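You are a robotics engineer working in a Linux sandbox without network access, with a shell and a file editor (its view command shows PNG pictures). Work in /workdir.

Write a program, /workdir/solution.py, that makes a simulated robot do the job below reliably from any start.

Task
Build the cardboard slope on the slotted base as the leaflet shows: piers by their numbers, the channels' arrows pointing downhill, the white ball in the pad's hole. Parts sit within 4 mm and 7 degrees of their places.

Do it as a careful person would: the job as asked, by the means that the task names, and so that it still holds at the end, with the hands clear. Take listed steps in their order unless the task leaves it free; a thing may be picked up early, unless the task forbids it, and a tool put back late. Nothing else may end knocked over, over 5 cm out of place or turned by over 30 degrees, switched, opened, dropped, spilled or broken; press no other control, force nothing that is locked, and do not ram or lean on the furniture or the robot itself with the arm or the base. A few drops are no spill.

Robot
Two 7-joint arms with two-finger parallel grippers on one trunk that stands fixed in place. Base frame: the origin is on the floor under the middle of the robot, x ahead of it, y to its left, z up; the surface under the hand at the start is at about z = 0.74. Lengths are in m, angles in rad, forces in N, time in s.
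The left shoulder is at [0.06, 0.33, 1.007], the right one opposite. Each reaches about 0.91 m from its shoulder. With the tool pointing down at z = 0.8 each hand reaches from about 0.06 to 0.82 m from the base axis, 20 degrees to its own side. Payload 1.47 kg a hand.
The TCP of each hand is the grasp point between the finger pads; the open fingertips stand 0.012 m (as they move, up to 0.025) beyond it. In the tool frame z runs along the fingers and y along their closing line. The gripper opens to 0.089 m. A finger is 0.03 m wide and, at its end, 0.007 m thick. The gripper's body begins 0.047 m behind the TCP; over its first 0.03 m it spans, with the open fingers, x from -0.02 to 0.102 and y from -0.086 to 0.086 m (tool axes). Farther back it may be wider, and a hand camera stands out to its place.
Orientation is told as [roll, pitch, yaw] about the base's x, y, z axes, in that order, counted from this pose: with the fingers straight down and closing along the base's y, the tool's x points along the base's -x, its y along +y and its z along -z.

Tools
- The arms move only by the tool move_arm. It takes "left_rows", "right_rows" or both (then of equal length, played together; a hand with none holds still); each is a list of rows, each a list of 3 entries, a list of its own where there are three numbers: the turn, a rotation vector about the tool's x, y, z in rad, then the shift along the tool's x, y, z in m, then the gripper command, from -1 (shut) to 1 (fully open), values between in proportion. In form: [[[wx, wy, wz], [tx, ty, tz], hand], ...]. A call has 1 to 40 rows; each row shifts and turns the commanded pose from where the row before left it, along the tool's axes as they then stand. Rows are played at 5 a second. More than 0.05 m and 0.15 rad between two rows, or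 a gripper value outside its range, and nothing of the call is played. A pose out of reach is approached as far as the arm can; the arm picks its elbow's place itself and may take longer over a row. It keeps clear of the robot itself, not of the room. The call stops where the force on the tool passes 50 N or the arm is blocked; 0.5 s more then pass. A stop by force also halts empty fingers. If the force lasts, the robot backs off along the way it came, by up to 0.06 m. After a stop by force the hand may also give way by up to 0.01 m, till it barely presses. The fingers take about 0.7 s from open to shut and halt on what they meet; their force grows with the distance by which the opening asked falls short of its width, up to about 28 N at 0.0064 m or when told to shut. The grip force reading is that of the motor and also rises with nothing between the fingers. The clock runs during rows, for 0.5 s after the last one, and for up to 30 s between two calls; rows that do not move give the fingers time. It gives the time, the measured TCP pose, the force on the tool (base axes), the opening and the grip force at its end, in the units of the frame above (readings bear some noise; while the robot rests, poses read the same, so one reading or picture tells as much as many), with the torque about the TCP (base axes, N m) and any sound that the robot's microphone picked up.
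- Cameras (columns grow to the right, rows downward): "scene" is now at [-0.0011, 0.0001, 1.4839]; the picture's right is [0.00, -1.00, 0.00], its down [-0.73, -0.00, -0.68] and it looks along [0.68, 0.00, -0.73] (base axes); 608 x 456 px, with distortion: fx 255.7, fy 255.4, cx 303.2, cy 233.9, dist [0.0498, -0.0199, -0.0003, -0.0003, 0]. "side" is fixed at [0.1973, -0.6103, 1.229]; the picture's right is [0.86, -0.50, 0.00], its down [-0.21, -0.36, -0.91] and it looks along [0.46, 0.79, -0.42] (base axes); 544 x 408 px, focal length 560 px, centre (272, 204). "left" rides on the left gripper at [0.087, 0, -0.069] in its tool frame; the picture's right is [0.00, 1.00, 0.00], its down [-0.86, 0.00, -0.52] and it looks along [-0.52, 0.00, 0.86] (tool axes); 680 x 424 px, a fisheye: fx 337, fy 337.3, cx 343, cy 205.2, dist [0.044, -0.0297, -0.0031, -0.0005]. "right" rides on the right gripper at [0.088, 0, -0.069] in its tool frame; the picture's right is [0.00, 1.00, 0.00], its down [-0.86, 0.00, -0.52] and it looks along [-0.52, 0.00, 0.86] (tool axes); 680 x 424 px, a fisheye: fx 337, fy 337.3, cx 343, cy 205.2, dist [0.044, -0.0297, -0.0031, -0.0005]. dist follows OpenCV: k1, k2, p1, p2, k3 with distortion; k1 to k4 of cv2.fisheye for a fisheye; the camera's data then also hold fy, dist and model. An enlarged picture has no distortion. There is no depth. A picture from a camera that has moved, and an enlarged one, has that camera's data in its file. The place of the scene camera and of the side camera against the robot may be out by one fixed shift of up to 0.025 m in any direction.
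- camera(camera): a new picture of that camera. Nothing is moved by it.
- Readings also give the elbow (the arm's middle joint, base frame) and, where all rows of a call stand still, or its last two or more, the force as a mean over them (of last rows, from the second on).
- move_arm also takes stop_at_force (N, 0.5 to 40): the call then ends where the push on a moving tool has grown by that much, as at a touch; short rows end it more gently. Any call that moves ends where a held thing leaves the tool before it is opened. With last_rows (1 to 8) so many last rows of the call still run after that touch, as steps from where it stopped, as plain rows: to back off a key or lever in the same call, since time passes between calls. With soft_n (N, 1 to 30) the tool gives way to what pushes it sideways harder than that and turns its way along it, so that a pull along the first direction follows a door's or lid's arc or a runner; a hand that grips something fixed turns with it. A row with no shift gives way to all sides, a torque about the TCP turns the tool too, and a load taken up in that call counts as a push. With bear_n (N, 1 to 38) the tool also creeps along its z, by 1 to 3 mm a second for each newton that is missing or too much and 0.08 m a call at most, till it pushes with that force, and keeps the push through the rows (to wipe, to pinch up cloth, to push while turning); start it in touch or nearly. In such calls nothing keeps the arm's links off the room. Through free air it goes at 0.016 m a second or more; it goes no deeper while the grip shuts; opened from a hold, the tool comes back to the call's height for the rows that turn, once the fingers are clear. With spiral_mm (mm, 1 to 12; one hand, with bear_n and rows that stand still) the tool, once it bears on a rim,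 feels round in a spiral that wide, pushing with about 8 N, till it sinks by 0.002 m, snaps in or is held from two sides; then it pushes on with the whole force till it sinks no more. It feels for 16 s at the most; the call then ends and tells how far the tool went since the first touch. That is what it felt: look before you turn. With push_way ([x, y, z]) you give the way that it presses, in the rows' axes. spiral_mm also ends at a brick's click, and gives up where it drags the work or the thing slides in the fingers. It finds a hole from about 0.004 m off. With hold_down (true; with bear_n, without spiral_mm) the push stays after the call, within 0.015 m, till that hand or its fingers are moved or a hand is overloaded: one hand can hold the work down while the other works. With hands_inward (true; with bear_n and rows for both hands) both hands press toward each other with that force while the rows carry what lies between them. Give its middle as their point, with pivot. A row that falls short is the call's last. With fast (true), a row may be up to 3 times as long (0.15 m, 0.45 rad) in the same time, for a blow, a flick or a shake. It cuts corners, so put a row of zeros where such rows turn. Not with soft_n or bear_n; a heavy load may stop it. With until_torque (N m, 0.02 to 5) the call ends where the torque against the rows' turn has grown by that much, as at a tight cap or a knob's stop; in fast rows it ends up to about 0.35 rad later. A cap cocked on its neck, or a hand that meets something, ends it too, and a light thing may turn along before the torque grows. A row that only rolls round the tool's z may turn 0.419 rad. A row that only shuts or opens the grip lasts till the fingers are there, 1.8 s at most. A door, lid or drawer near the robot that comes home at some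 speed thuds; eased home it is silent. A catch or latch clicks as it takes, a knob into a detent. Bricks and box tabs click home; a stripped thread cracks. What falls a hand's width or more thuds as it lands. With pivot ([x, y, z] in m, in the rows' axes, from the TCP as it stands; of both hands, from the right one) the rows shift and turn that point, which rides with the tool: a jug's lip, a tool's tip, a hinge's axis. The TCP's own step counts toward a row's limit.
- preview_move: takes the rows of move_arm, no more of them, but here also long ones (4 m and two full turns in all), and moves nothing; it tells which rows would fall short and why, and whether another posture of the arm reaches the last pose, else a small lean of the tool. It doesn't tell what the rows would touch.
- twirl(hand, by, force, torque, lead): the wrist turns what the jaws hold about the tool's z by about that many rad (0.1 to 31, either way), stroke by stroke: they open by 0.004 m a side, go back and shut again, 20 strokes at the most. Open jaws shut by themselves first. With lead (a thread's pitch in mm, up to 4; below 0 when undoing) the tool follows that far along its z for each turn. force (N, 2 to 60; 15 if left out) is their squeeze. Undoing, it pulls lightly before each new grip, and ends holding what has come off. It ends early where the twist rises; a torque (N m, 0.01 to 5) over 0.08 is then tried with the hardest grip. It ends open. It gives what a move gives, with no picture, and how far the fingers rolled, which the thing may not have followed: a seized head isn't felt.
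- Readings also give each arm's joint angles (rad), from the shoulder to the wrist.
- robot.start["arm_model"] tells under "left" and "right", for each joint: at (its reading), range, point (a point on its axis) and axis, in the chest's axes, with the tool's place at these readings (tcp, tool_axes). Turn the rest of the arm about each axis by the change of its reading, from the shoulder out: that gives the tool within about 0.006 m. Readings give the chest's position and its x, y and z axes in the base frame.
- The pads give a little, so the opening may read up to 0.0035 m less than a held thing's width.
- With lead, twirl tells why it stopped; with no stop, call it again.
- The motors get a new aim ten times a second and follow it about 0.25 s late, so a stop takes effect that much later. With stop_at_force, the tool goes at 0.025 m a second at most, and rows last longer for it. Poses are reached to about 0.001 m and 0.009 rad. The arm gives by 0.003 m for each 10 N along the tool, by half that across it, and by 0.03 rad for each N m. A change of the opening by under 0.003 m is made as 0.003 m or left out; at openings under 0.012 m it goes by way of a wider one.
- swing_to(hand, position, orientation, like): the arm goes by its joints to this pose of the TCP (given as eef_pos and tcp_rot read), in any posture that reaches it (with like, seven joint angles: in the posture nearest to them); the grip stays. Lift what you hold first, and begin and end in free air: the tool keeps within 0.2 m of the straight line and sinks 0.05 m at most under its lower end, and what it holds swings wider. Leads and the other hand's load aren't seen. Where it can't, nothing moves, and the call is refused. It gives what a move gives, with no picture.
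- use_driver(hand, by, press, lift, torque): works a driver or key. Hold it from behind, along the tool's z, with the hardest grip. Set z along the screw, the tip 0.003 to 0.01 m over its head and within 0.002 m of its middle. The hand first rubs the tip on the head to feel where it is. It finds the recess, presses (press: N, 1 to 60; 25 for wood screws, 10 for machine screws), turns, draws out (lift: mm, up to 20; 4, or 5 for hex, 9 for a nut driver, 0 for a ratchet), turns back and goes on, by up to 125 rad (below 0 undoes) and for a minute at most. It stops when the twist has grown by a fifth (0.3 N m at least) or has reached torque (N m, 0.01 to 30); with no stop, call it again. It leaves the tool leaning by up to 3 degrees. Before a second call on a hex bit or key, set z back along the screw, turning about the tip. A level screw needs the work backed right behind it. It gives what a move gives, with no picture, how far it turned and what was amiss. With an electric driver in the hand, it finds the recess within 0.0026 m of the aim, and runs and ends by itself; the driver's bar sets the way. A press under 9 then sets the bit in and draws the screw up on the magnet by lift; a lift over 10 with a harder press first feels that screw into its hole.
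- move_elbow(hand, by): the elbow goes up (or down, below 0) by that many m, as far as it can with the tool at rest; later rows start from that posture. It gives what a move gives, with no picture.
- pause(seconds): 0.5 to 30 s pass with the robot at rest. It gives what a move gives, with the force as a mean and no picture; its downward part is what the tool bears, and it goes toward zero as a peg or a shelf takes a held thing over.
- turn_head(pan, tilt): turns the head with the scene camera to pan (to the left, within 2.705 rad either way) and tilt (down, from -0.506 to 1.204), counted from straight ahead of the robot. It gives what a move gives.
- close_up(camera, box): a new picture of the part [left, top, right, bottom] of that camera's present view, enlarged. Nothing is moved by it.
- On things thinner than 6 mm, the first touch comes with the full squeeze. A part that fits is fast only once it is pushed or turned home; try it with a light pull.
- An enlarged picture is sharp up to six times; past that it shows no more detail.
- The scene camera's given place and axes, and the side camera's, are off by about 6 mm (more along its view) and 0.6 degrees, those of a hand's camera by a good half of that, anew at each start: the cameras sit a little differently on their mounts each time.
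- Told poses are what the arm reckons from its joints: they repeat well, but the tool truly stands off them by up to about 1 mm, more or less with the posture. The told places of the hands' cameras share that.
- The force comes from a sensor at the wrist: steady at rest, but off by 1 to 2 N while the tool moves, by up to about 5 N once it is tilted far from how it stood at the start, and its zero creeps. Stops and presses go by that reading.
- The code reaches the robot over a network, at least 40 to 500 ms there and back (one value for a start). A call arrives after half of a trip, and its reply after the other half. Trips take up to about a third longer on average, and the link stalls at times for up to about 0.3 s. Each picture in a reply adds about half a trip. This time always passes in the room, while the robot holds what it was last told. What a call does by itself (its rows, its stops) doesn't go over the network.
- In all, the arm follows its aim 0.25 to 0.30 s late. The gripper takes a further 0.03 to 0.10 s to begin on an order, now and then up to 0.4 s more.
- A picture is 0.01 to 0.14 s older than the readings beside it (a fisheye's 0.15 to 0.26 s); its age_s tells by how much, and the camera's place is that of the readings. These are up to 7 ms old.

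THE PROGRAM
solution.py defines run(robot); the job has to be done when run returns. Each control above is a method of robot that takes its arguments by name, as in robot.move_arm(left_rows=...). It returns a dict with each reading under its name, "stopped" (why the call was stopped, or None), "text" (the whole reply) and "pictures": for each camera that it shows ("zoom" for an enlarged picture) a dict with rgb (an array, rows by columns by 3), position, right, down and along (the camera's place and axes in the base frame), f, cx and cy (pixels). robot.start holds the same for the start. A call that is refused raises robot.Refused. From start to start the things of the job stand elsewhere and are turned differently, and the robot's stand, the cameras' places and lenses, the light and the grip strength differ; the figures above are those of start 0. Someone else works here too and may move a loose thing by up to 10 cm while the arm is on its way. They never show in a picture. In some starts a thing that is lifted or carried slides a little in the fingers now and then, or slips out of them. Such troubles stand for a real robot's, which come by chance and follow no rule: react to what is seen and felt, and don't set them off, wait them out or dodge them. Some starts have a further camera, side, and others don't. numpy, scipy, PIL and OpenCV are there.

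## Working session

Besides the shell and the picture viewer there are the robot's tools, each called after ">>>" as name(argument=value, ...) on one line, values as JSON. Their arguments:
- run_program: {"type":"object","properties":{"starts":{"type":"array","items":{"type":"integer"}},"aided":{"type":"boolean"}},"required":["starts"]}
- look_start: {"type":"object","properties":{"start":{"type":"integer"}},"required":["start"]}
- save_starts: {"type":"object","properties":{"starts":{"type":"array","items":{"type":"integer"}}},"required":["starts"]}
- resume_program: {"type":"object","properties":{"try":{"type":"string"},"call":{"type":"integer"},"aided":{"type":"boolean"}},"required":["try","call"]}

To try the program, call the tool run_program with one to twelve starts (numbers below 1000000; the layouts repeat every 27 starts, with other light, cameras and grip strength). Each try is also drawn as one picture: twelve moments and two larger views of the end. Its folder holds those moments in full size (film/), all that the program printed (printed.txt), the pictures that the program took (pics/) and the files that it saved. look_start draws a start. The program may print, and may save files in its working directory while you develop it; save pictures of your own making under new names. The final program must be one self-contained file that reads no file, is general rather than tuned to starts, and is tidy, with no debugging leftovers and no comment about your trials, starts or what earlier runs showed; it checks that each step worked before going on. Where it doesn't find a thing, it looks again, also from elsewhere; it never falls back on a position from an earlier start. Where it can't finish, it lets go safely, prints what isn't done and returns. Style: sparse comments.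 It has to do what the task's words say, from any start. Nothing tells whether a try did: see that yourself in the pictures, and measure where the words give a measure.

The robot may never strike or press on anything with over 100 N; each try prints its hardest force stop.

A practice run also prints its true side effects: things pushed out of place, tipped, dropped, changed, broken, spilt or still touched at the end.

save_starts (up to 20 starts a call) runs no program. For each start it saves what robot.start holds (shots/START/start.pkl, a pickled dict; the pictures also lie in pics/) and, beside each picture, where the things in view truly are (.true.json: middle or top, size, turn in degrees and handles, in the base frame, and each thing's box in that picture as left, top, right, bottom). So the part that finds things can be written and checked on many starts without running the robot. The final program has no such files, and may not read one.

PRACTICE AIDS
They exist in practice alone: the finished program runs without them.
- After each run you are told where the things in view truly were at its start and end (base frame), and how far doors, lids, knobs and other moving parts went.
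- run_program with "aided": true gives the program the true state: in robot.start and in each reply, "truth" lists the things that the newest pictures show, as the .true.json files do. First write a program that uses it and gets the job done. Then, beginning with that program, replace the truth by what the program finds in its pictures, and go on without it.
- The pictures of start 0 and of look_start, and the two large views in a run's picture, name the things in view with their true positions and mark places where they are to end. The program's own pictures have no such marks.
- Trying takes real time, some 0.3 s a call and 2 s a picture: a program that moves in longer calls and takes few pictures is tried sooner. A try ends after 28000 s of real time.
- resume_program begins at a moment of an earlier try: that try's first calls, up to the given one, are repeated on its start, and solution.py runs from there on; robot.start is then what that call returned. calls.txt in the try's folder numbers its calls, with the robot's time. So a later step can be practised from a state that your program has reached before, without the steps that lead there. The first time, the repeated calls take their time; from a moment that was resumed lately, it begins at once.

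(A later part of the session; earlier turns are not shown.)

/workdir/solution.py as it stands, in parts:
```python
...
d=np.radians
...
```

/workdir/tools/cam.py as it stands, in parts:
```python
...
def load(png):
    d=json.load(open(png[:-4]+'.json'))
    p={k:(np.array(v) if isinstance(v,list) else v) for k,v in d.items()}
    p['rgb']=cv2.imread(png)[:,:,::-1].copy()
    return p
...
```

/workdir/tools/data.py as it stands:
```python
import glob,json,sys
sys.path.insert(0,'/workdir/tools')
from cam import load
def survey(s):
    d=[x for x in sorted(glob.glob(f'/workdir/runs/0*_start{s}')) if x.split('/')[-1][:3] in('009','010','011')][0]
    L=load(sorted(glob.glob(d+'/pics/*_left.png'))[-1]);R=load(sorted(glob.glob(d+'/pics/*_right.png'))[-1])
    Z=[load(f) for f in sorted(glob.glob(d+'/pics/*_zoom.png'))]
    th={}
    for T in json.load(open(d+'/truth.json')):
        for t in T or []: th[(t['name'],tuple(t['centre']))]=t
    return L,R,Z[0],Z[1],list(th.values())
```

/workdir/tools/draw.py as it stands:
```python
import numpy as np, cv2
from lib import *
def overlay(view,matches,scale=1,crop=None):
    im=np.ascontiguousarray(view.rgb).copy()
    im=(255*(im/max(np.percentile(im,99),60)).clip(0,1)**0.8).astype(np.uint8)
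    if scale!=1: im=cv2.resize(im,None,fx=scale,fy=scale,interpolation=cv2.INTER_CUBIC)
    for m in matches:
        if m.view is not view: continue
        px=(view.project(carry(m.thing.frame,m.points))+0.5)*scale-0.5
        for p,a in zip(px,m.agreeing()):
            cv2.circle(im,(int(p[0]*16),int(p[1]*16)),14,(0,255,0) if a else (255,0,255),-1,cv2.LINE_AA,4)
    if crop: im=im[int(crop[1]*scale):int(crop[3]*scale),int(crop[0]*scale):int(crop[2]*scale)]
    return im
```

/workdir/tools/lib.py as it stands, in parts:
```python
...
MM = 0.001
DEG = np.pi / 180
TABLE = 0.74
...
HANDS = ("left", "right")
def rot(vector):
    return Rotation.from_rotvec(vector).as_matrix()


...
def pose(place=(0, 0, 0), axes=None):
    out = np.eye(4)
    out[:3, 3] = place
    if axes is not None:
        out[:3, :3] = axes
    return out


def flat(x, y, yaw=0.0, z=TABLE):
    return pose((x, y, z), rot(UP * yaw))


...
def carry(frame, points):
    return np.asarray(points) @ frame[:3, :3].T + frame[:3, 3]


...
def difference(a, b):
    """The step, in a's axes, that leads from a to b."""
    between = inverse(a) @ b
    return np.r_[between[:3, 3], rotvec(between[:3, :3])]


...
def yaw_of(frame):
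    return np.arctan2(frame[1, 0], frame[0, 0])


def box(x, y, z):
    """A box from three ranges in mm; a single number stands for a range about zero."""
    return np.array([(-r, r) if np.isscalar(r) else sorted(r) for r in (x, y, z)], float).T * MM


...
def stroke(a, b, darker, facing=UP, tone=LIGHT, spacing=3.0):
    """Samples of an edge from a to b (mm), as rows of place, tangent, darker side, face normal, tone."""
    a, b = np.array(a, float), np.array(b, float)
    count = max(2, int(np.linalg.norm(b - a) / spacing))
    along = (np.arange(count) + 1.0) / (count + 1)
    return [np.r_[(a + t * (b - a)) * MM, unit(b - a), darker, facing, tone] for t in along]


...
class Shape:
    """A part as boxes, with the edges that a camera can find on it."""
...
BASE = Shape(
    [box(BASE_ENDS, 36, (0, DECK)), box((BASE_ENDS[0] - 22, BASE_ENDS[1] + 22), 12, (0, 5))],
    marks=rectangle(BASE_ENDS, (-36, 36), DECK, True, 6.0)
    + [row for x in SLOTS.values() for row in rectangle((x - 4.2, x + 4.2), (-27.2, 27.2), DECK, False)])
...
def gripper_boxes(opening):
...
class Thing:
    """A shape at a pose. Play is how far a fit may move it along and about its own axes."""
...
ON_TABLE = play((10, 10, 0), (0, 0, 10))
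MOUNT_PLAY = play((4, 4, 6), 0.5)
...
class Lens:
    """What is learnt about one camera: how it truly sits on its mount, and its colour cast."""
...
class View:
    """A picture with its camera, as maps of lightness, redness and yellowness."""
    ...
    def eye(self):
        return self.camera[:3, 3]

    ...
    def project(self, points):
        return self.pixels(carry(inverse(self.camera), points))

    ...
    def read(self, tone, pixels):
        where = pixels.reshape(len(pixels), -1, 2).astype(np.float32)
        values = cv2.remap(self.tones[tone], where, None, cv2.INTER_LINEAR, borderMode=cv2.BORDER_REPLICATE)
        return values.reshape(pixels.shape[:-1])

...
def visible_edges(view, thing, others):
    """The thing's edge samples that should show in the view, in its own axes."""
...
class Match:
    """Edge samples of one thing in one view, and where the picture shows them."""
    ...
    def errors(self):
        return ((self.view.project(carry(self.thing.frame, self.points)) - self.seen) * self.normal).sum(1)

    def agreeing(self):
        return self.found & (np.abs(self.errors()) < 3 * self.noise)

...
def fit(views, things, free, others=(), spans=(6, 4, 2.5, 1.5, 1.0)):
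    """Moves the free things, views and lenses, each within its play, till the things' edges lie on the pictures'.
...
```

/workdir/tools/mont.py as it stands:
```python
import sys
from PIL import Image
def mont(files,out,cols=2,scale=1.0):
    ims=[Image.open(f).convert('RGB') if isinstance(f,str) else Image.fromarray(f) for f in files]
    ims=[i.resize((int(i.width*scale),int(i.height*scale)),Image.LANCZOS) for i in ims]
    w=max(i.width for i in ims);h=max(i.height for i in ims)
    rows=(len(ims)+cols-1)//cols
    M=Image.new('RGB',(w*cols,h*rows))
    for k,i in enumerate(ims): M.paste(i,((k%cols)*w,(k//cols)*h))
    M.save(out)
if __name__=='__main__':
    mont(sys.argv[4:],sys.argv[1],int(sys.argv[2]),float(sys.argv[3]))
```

View /workdir/view/a.png

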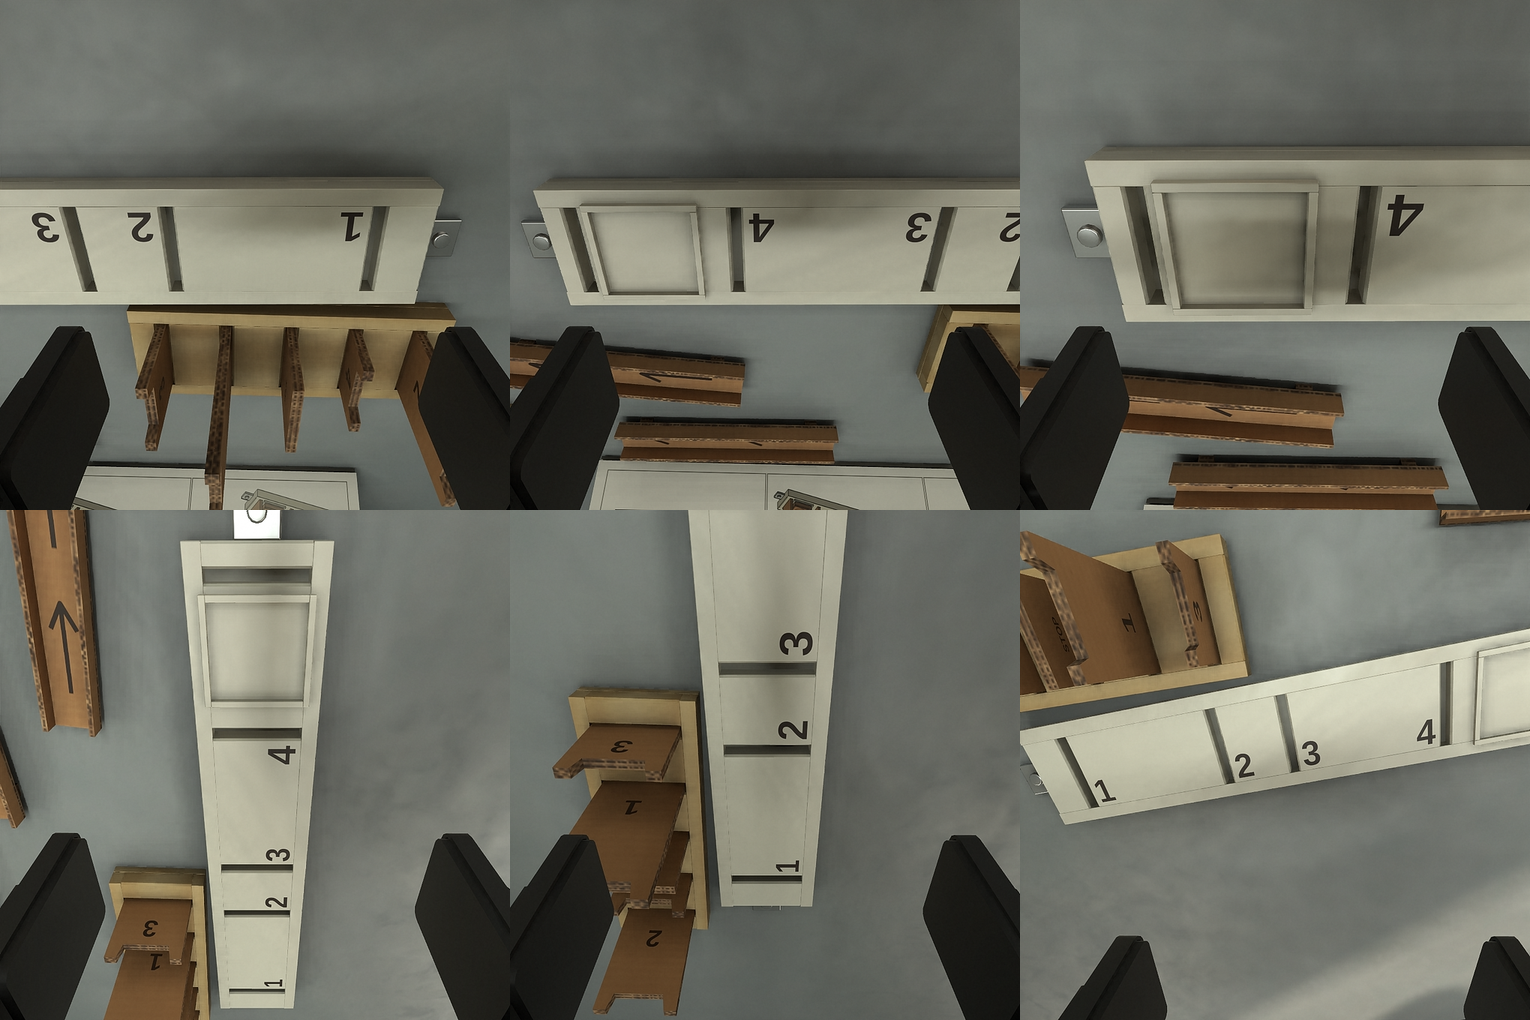

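View /workdir/view/b.png

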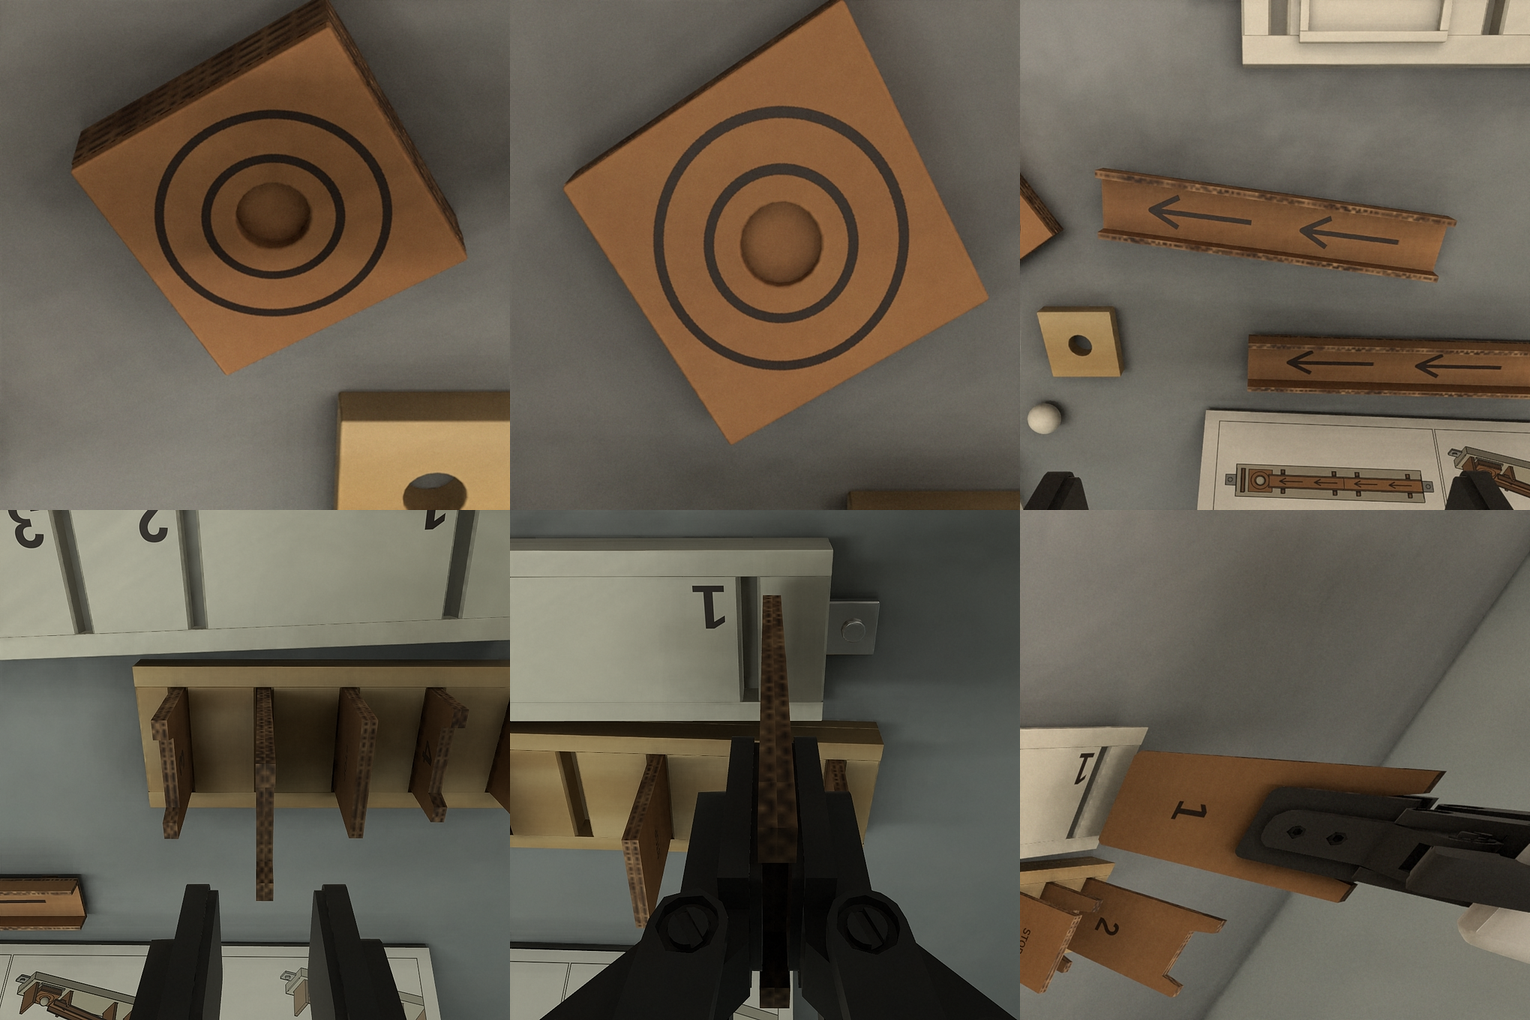

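View /workdir/start0/pics/000_scene.png

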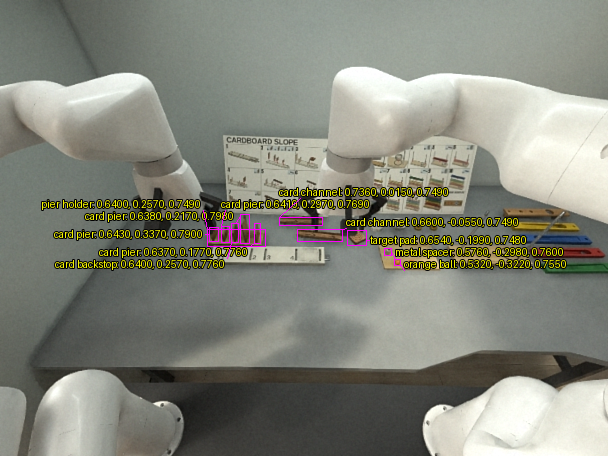

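```bash
cd /workdir; cp solution.py tools/probe12.py; cat > tools/build.py <<'E'
import glob,sys,re
def source(final=False,upto='zz'):
    out=''
    for f in sorted(glob.glob('/workdir/src/*.py')):
        name=f.split('/')[-1]
        if name>upto or (final and 'dbg' in name): continue
        out+=open(f).read()
    if final: out=''.join(l for l in out.splitlines(True) if '#DBG' not in l)
    return out.rstrip('\n')+'\n'
if __name__=='__main__':
    if 'lib' not in sys.argv: open('/workdir/solution.py','w').write(source('final' in sys.argv))
    open('/workdir/tools/lib.py','w').write(source())
E
python tools/build.py lib
cat > tools/cal1.py <<'E'
import sys,pickle,time; sys.path.insert(0,'/workdir/tools')
from lib import *
from draw import overlay
from mont import mont
np.set_printoptions(precision=2,suppress=True,linewidth=200)
P=pickle.load(open('/workdir/runs/012_start0/views.pkl','rb'))
L={h:Lens() for h in HANDS}
def scr(st): return [(pose(p,R),gripper_boxes(w)) for (p,R),w in st.values()]
V=[View(p[3],L[p[1]],scr(p[4])) for p in P]
base=Thing('base',BASE,flat(0.559,0.303-0.170,-90*DEG))
t=time.time()
m=fit(V[:11],[base],{base:ON_TABLE,L['left']:MOUNT_PLAY,L['right']:MOUNT_PLAY},spans=(10,6,4,2.5,1.5,1))
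print(time.time()-t,base.fit,base.frame[:3,3]*1000,yaw_of(base.frame)/DEG)
for h in L: d=difference(np.eye(4),L[h].frame); print(h,d[:3]*1000,d[3:]/DEG)
mont([overlay(v,m) for v in V[:6]],'/workdir/view/a.png',3,0.85)
E
python tools/cal1.py
```

```text
0.28919029235839844 0.675366464068645 [560.78 133.38 740.  ] -89.7157510859449
left [-2.87  4.61  4.49] [ 0.39  0.16 -0.12]
right [ 0.57 13.52 -8.19] [ 1.04  0.19 -0.24]
```

View /workdir/view/a.png

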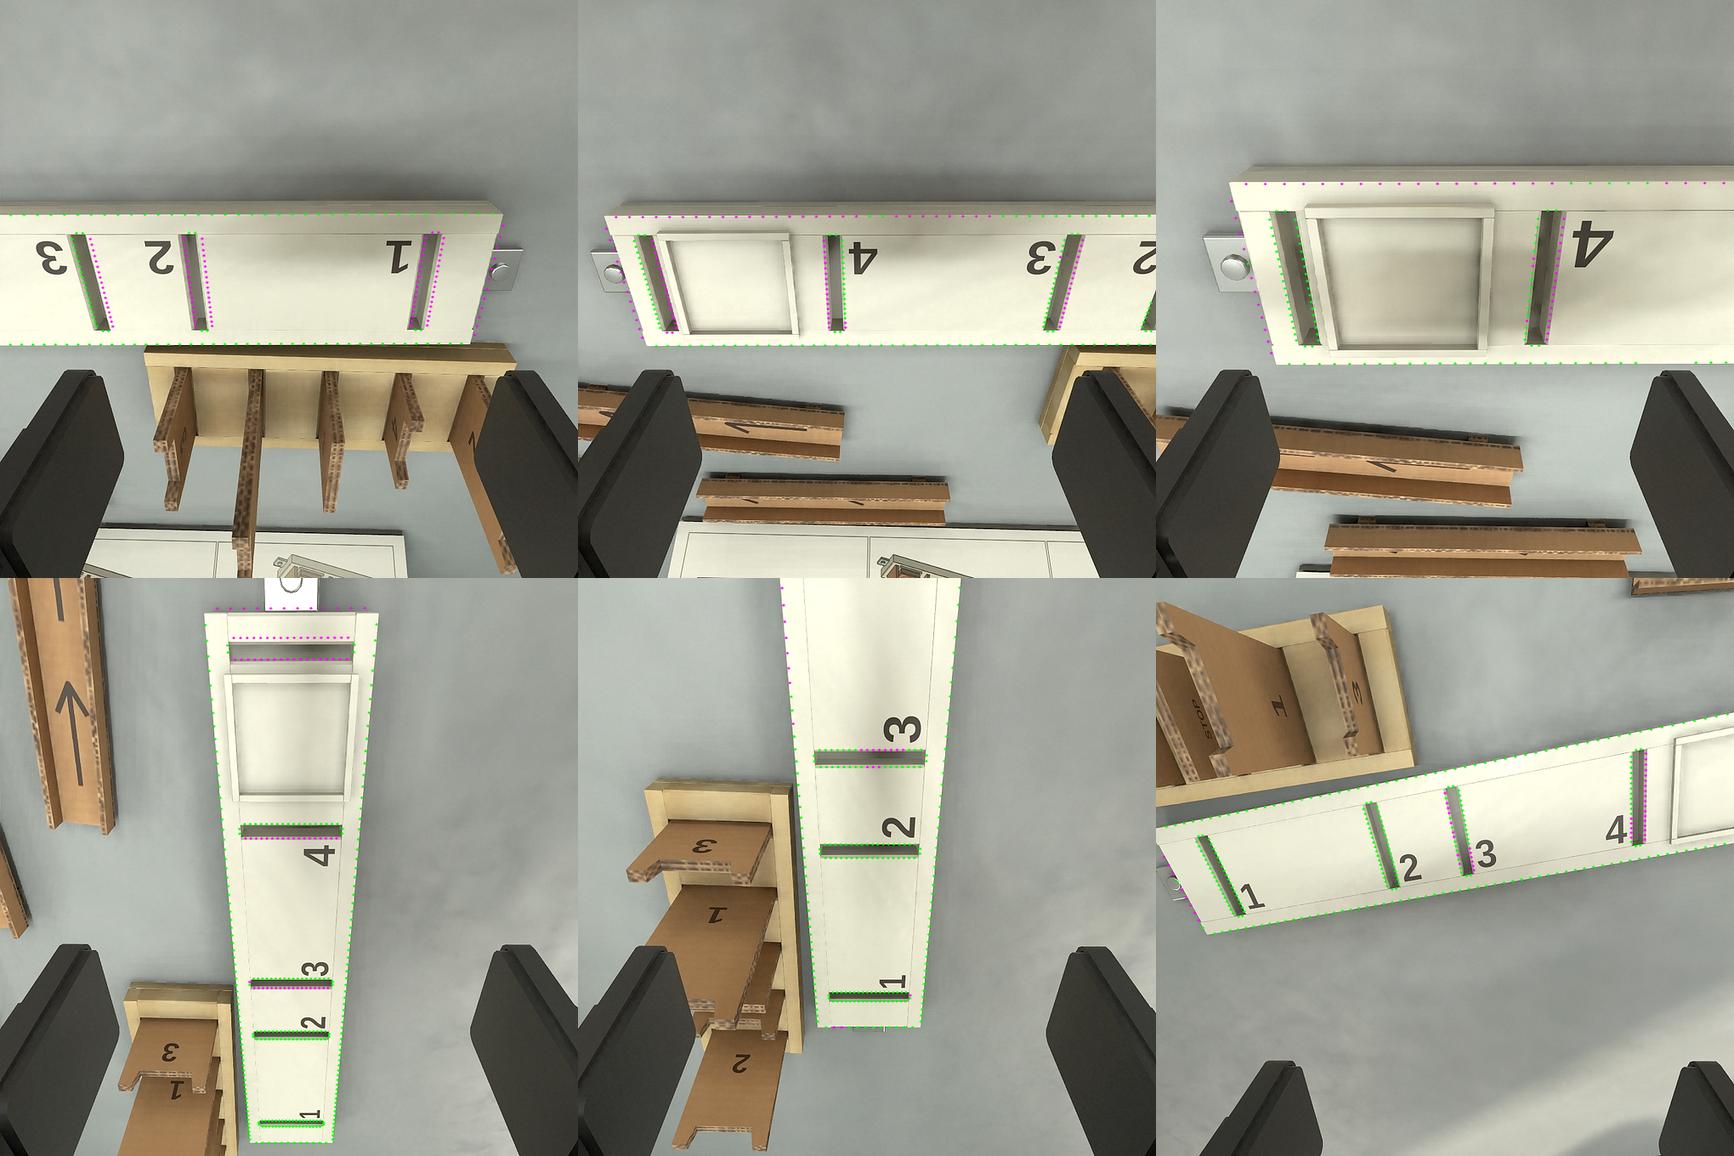

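```bash
cd /workdir; cat > tools/cal2.py <<'E'
import sys,pickle,time; sys.path.insert(0,'/workdir/tools')
from lib import *
from draw import overlay
from mont import mont
from scipy.optimize import least_squares
np.set_printoptions(precision=2,suppress=True,linewidth=200)
P=pickle.load(open('/workdir/runs/012_start0/views.pkl','rb'))
L={h:Lens() for h in HANDS}
def scr(st): return [(pose(p,R),gripper_boxes(w)) for (p,R),w in st.values()]
V=[View(p[3],L[p[1]],scr(p[4])) for p in P][:11]
# edges: (name, axis, value, range, darker sign)
E=[('end0',0,-200,(-36,36),-1),('end1',0,202,(-36,36),1),('s-',1,-36,(-200,200),-1),('s+',1,36,(-200,200),1)]
for n,x in zip('1234b',(-170,-59.5,-8.5,102,188)):
    E+=[(n+'-',0,x-4,(-27,27),1),(n+'+',0,x+4,(-27,27),-1),(n+'y-',1,-27,(x-3,x+3),1),(n+'y+',1,27,(x-3,x+3),-1)]
def shape(e):
    n,ax,v,r,s=e
    a=[0,0,0];b=[0,0,0];a[1-ax],b[1-ax]=r;d=[0,0,0];d[ax]=s
    return Shape([box(1,1,(-50,-49))],marks=stroke(a,b,d))
T=[Thing(e[0],shape(e),np.eye(4)) for e in E]
x0=np.r_[560,133,-89.7,18,np.zeros(12),[e[2] for e in E]]
def setp(x):
    B=flat(x[0]*MM,x[1]*MM,x[2]*DEG,TABLE+x[3]*MM)
    for k,h in enumerate(HANDS): L[h].frame=pose(x[4+6*k:7+6*k]*MM,rot(x[7+6*k:10+6*k]*DEG))
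    for t,e,v in zip(T,E,x[16:]): t.frame=B@pose(np.eye(3)[e[1]]*v*MM)
    for k,v in enumerate(V): v.frame=pose(x[len(x0)+6*k:][:3]*MM,rot(x[len(x0)+6*k+3:][:3]*DEG))
x=np.r_[x0,np.zeros(6*len(V))]; xi=x.copy()
sig=np.r_[50,50,10,0.01 if len(sys.argv)>1 else 5,[4,4,6,.5,.5,.5]*2,np.full(len(E),5.),[.4,.4,.4,.05,.05,.05]*len(V)]
for span in (5,4,3,2,1.5,1.2,1):
    setp(x)
    M=[]
    for v in V:
        for t in T:
            rows=visible_edges(v,t,[])
            if len(rows): M.append(Match(v,t,rows,span*MM))
    def f(x):
        setp(x)
        out=[]
        for m in M:
            e=m.errors(); out.append(.5*m.found*e/m.noise/np.sqrt(1+(e/m.slack)**2))
        return np.r_[np.concatenate(out),(x-xi)/sig]
    for it in range(2):
        r=f(x);J=np.stack([(f(x+1e-3*d)-r)/1e-3 for d in np.eye(len(x))],1)
        x=x-np.linalg.lstsq(J,r,rcond=None)[0]
setp(x)
print(x[:4]);print(x[4:10]);print(x[10:16])
for e,v in zip(E,x[16:]): print(e[0],round(v,2),end='; ')
print();print(x[len(x0):].reshape(-1,6))
e=np.concatenate([m.errors()[m.found] for m in M]);print(np.median(abs(e)),len(e),np.mean(np.concatenate([m.agreeing() for m in M])))
mont([overlay(v,M) for v in V[:3]+V[7:10]],'/workdir/view/a.png',3,0.85)
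E
time python tools/cal2.py; python tools/cal2.py fix
```

```text
[563.17 136.12 -90.28  20.18]
[-2.36  3.75  4.42  0.35 -0.    0.45]
[ 1.6   4.36 -8.95 -0.15 -0.28  0.49]
end0 -193.83; end1 203.62; s- -35.78; s+ 35.83; 1- -167.44; 1+ -160.64; 1y- -26.7; 1y+ 26.77; 2- -59.0; 2+ -51.01; 2y- -26.73; 2y+ 26.64; 3- -9.62; 3+ -1.13; 3y- -26.62; 3y+ 26.64; 4- 101.38; 4+ 107.92; 4y- -26.53; 4y+ 26.57; b- 182.54; b+ 193.77; by- -26.54; by+ 26.54; 
[[ 0.03 -0.18  0.36  0.01 -0.02 -0.01]
 [ 0.05 -2.91 -1.98  0.16  0.02  0.06]
 [ 0.57  2.6   1.43 -0.08  0.02 -0.05]
 [-1.32  1.35  1.2  -0.08 -0.06 -0.05]
 [-2.15  0.12  0.12 -0.08 -0.12 -0.05]
 [-0.11  0.47 -0.38 -0.02 -0.01 -0.02]
 [ 2.91 -1.41 -0.73  0.1   0.17  0.12]
 [-0.68 -0.4  -0.9   0.02 -0.03 -0.01]
 [-0.5  -0.48 -0.42  0.03 -0.03 -0.01]
 [ 2.57  0.84  0.56 -0.04  0.18  0.01]
 [-1.37  0.08  0.72 -0.02 -0.13  0.02]]
0.21380724497209252 2852 0.570074812967581
[563.83 135.74 -90.77  18.  ]
[-1.77  2.07  5.91  0.38 -0.27  0.83]
[ 2.8   3.65 -6.85 -0.16 -0.57  0.88]
end0 -193.68; end1 203.68; s- -35.78; s+ 35.85; 1- -167.33; 1+ -160.52; 1y- -26.72; 1y+ 26.98; 2- -58.94; 2+ -50.92; 2y- -26.73; 2y+ 26.66; 3- -9.53; 3+ -1.05; 3y- -26.59; 3y+ 26.66; 4- 101.43; 4+ 107.92; 4y- -26.57; 4y+ 26.59; b- 182.6; b+ 193.84; by- -26.53; by+ 26.57; 
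[[ 0.01 -1.59 -0.56  0.09 -0.02 -0.03]
 [ 0.06 -2.54 -1.74  0.14  0.02  0.05]
 [ 0.33  2.79  1.49 -0.09  0.   -0.04]
 [-0.8   1.57  1.21 -0.09 -0.04 -0.02]
 [-2.67  0.34  0.2  -0.09 -0.16 -0.05]
 [ 0.09  0.34 -0.29 -0.02  0.   -0.01]
 [ 2.96 -0.89 -0.29  0.06  0.18  0.11]
 [-1.12 -0.96 -1.29  0.05 -0.05  0.  ]
 [-0.69 -0.05  0.05 -0.   -0.06 -0.02]
 [ 2.94  0.82  0.46 -0.04  0.21  0.02]
 [-1.1   0.22  0.76 -0.02 -0.1   0.01]]
0.20492729024535536 2876 0.579548275006205
real	0m14.571s
user	0m15.845s
sys	0m0.275s
```

View /workdir/view/a.png

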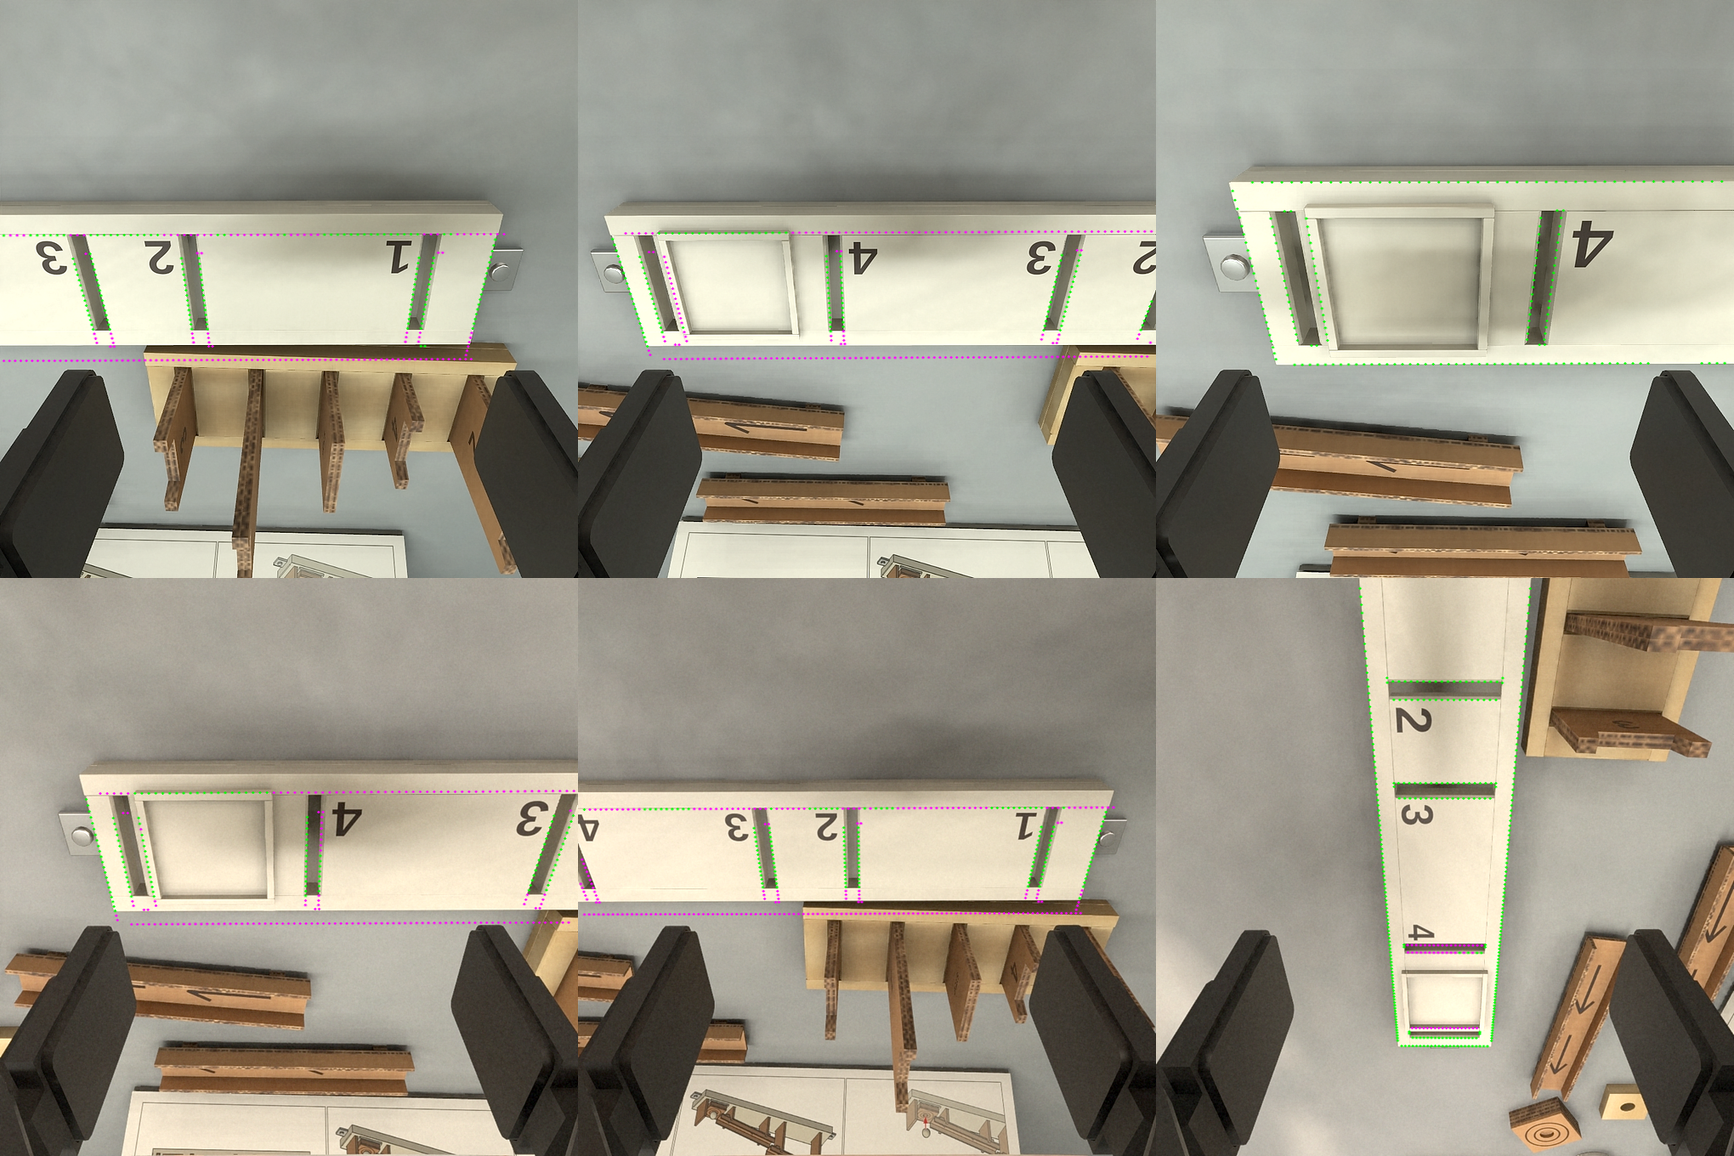

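```bash
cd /workdir; python - <<'E'
s=open('tools/cal2.py').read()
s=s.replace("x=np.r_[x0,np.zeros(6*len(V))]; xi=x.copy()","x=np.r_[x0,np.zeros(6*len(V))]; xi=x.copy(); x[:2]=560.8,133.4; x[4:16]=-2.87,4.61,4.49,.39,.16,-.12,.57,13.52,-8.19,1.04,.19,-.24")
s=s.replace("for span in (5,4,3,2,1.5,1.2,1):","sig0=sig.copy()\nfor k,span in enumerate((5,4,3,3,2,2,1.5,1.2,1)):\n    sig=sig0.copy()\n    if k<2: sig[16:len(x0)]=0.1; sig[3]=0.01")
s=s.replace("-200,(-36,36),-1)","-198,(-36,36),-1)").replace("102,188","101.5,187")
open('tools/cal2.py','w').write(s)
E
time python tools/cal2.py; python tools/cal2.py fix
```

```text
[560.01 134.97 -89.8   18.63]
[-1.99  4.65  4.65  0.41  0.07 -0.07]
[-0.62  8.16 -7.9   0.02  0.15  0.05]
end0 -196.34; end1 203.62; s- -36.1; s+ 36.09; 1- -169.58; 1+ -162.95; 1y- -26.78; 1y+ 26.72; 2- -59.61; 2+ -53.05; 2y- -26.81; 2y+ 26.77; 3- -9.64; 3+ -3.02; 3y- -26.75; 3y+ 26.75; 4- 100.32; 4+ 106.85; 4y- -26.74; 4y+ 26.75; b- 185.35; b+ 193.8; by- -26.74; by+ 26.79; 
[[-0.39 -0.2  -0.51  0.03 -0.02  0.01]
 [-0.37 -0.06 -0.17  0.01 -0.01 -0.01]
 [-0.3  -0.25  0.04  0.04 -0.02 -0.02]
 [ 0.16  0.36  0.15 -0.01  0.02 -0.01]
 [ 0.36 -0.16  0.06 -0.01  0.01  0.01]
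 [ 0.09  0.41  0.44 -0.05  0.02 -0.03]
 [ 0.43 -0.06 -0.   -0.01 -0.    0.05]
 [-0.34  0.68  0.46 -0.04 -0.04 -0.05]
 [-0.58  0.65  0.21 -0.05 -0.02  0.01]
 [ 0.71 -1.25 -0.57  0.09  0.03  0.05]
 [ 0.21 -0.   -0.14  0.01  0.04  0.  ]]
0.08898096571400092 3998 0.97024256064016
[560.01 134.97 -89.8   18.  ]
[-1.99  4.32  5.19  0.41  0.07 -0.07]
[-0.62  7.84 -7.36  0.02  0.15  0.05]
end0 -196.34; end1 203.62; s- -36.1; s+ 36.09; 1- -169.58; 1+ -162.96; 1y- -26.78; 1y+ 26.72; 2- -59.6; 2+ -53.04; 2y- -26.81; 2y+ 26.77; 3- -9.64; 3+ -3.02; 3y- -26.75; 3y+ 26.75; 4- 100.32; 4+ 106.86; 4y- -26.74; 4y+ 26.75; b- 185.36; b+ 193.8; by- -26.74; by+ 26.79; 
[[-0.38 -0.2  -0.51  0.03 -0.01  0.01]
 [-0.37 -0.06 -0.17  0.01 -0.01 -0.01]
 [-0.3  -0.25  0.04  0.04 -0.02 -0.02]
 [ 0.16  0.36  0.15 -0.01  0.02 -0.01]
 [ 0.36 -0.15  0.06 -0.01  0.01  0.01]
 [ 0.09  0.41  0.44 -0.05  0.02 -0.03]
 [ 0.43 -0.06 -0.   -0.01 -0.01  0.05]
 [-0.35  0.68  0.46 -0.04 -0.04 -0.05]
 [-0.58  0.65  0.22 -0.05 -0.02  0.01]
 [ 0.71 -1.25 -0.57  0.09  0.03  0.05]
 [ 0.21 -0.   -0.14  0.01  0.04  0.  ]]
0.08869984273467499 4000 0.9702574356410897
real	0m16.850s
user	0m18.851s
sys	0m0.199s
```

View /workdir/view/a.png

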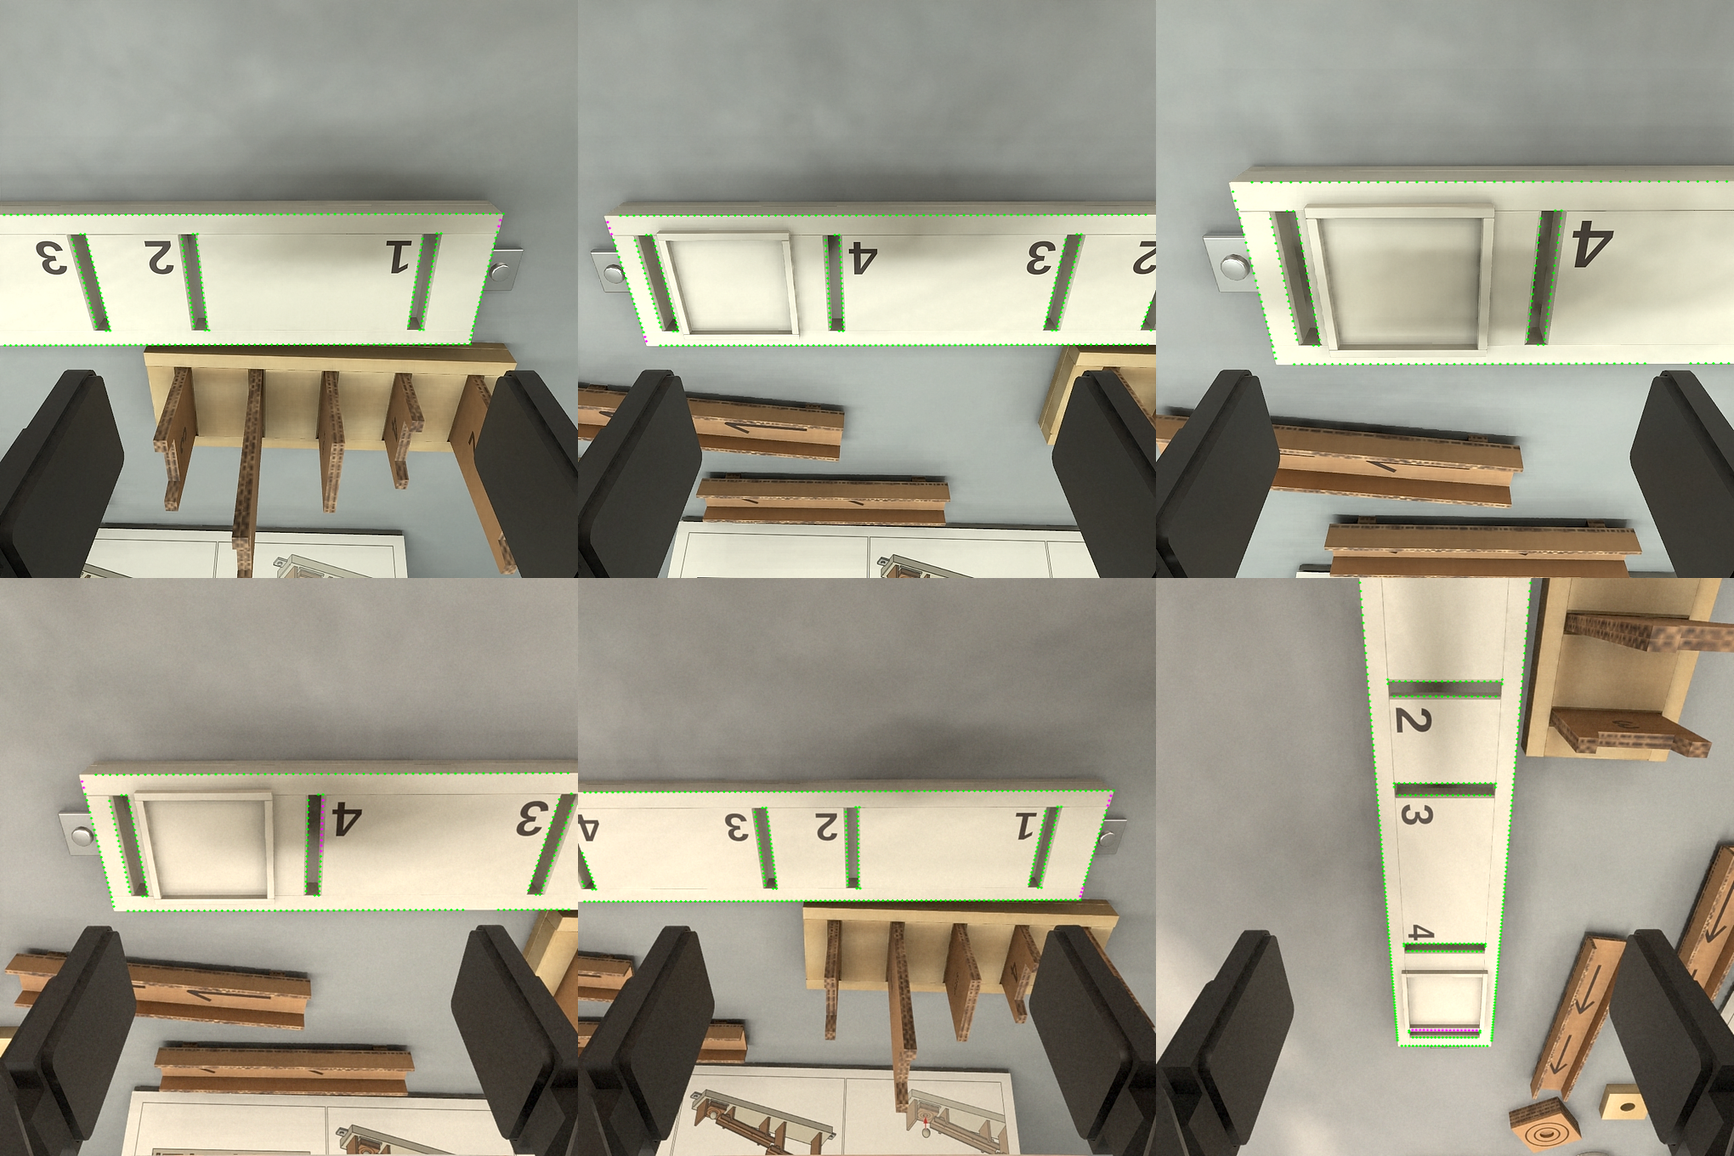

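```bash
cd /workdir; python - <<'E'
import sys; sys.path.insert(0,'tools')
from data import survey
for t in survey(0)[4]: print({k:v for k,v in t.items() if k!='box'})
E
cat > tools/cal3.py <<'E'
import sys,pickle,time; sys.path.insert(0,'/workdir/tools')
from lib import *
from mont import mont
P=pickle.load(open('/workdir/runs/012_start0/views.pkl','rb'))
L={h:Lens() for h in HANDS}
L['left'].frame=pose(np.array([-1.99,4.32,5.19])*MM,rot(np.array([.41,.07,-.07])*DEG))
L['right'].frame=pose(np.array([-.62,7.84,-7.36])*MM,rot(np.array([.02,.15,.05])*DEG))
def scr(st): return [(pose(p,R),gripper_boxes(w)) for (p,R),w in st.values()]
V=[View(p[3],L[p[1]],scr(p[4])) for p in P]
B=flat(.56001,.13497,-89.8*DEG)@pose((3.64*MM,0,0))
def plane(view,F,ur,vr,res,axes=(0,1),at=0,grid=5):
    a=np.arange(ur[0],ur[1],res);b=np.arange(vr[1],vr[0],-res)
    A,Bm=np.meshgrid(a,b);X=np.full(A.shape+(3,),float(at));X[...,axes[0]]=A;X[...,axes[1]]=Bm
    uv=view.project(carry(F,X*MM)).astype(np.float32)
    im=cv2.remap(np.ascontiguousarray(view.rgb),uv,None,cv2.INTER_CUBIC)
    lo,hi=np.percentile(im,[0.5,99.5]); im=((im-lo)/(hi-lo)*255).clip(0,255).astype(np.uint8)
    for t in np.arange(np.ceil(ur[0]/grid)*grid,ur[1],grid):
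        c=int(round((t-ur[0])/res)); im[::6,c:c+1]=(0,255,255); cv2.putText(im,'%d'%t,(c+2,10),0,0.35,(255,0,0),1)
    for t in np.arange(np.ceil(vr[0]/grid)*grid,vr[1],grid):
        c=int(round((vr[1]-t)/res)); im[c:c+1,::6]=(0,255,255); cv2.putText(im,'%d'%t,(0,c-2),0,0.35,(255,0,0),1)
    return im
if __name__=='__main__':
    ims=[plane(V[i],B,(112,192),(-37,37),.13,at=z) for z in (18,21) for i in (2,3,9)]
    mont(ims,'/workdir/view/a.png',3,1)
E
python tools/cal3.py
```

```text
{'name': 'card pier', 'centre': [0.638, 0.217, 0.798], 'size': [0.006, 0.052, 0.104], 'yaw': -92.0, 'tilt': 0, 'foot_top_z': [0.746, 0.85]}
{'name': 'card pier', 'centre': [0.643, 0.337, 0.79], 'size': [0.006, 0.052, 0.088], 'yaw': -92.0, 'tilt': 0, 'foot_top_z': [0.746, 0.834]}
{'name': 'card pier', 'centre': [0.637, 0.177, 0.776], 'size': [0.006, 0.052, 0.061], 'yaw': -92.0, 'tilt': 0, 'foot_top_z': [0.746, 0.807]}
{'name': 'card pier', 'centre': [0.641, 0.297, 0.769], 'size': [0.006, 0.052, 0.045], 'yaw': -92.0, 'tilt': 0, 'foot_top_z': [0.746, 0.791]}
{'name': 'card backstop', 'centre': [0.64, 0.257, 0.776], 'size': [0.006, 0.052, 0.06], 'yaw': -92.0, 'tilt': 0, 'foot_top_z': [0.746, 0.806]}
{'name': 'card channel', 'centre': [0.66, -0.055, 0.749], 'size': [0.17, 0.03, 0.019], 'yaw': -97.0, 'tilt': 0, 'foot_top_z': [0.74, 0.759]}
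{'name': 'card channel', 'centre': [0.736, 0.015, 0.749], 'size': [0.17, 0.03, 0.019], 'yaw': -92.0, 'tilt': 0, 'foot_top_z': [0.74, 0.759]}
{'name': 'target pad', 'centre': [0.654, -0.199, 0.748], 'size': [0.05, 0.05, 0.016], 'yaw': 31.0, 'tilt': 0, 'foot_top_z': [0.74, 0.756]}
{'name': 'white ball', 'centre': [0.773, -0.197, 0.749], 'size': [0.019, 0.019, 0.019], 'yaw': -22.0, 'tilt': 0, 'foot_top_z': [0.74, 0.759]}
{'name': 'metal spacer', 'centre': [0.576, -0.298, 0.76], 'size': [0.018, 0.018, 0.024], 'yaw': -90.0, 'tilt': 0, 'foot_top_z': [0.748, 0.772]}
{'name': 'metal spacer', 'centre': [0.624, -0.298, 0.76], 'size': [0.018, 0.018, 0.024], 'yaw': -90.0, 'tilt': 0, 'foot_top_z': [0.748, 0.772]}
{'name': 'orange ball', 'centre': [0.532, -0.322, 0.755], 'size': [0.019, 0.019, 0.019], 'yaw': 90.0, 'tilt': 0, 'foot_top_z': [0.745, 0.764]}
{'name': 'pier holder', 'centre': [0.64, 0.257, 0.749], 'size': [0.2, 0.072, 0.018], 'yaw': -92.0, 'tilt': 0, 'foot_top_z': [0.74, 0.758]}
{'name': 'metal spacer', 'centre': [0.576, -0.346, 0.76], 'size': [0.018, 0.018, 0.024], 'yaw': -90.0, 'tilt': 0, 'foot_top_z': [0.748, 0.772]}
{'name': 'metal spacer', 'centre': [0.624, -0.346, 0.76], 'size': [0.018, 0.018, 0.024], 'yaw': -90.0, 'tilt': 0, 'foot_top_z': [0.748, 0.772]}
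{'name': 'orange ball', 'centre': [0.532, -0.37, 0.755], 'size': [0.019, 0.019, 0.019], 'yaw': 90.0, 'tilt': 0, 'foot_top_z': [0.745, 0.764]}
{'name': 'metal spacer', 'centre': [0.576, -0.442, 0.76], 'size': [0.018, 0.018, 0.024], 'yaw': -90.0, 'tilt': 0, 'foot_top_z': [0.748, 0.772]}
{'name': 'metal spacer', 'centre': [0.576, -0.394, 0.76], 'size': [0.018, 0.018, 0.024], 'yaw': -90.0, 'tilt': 0, 'foot_top_z': [0.748, 0.772]}
```

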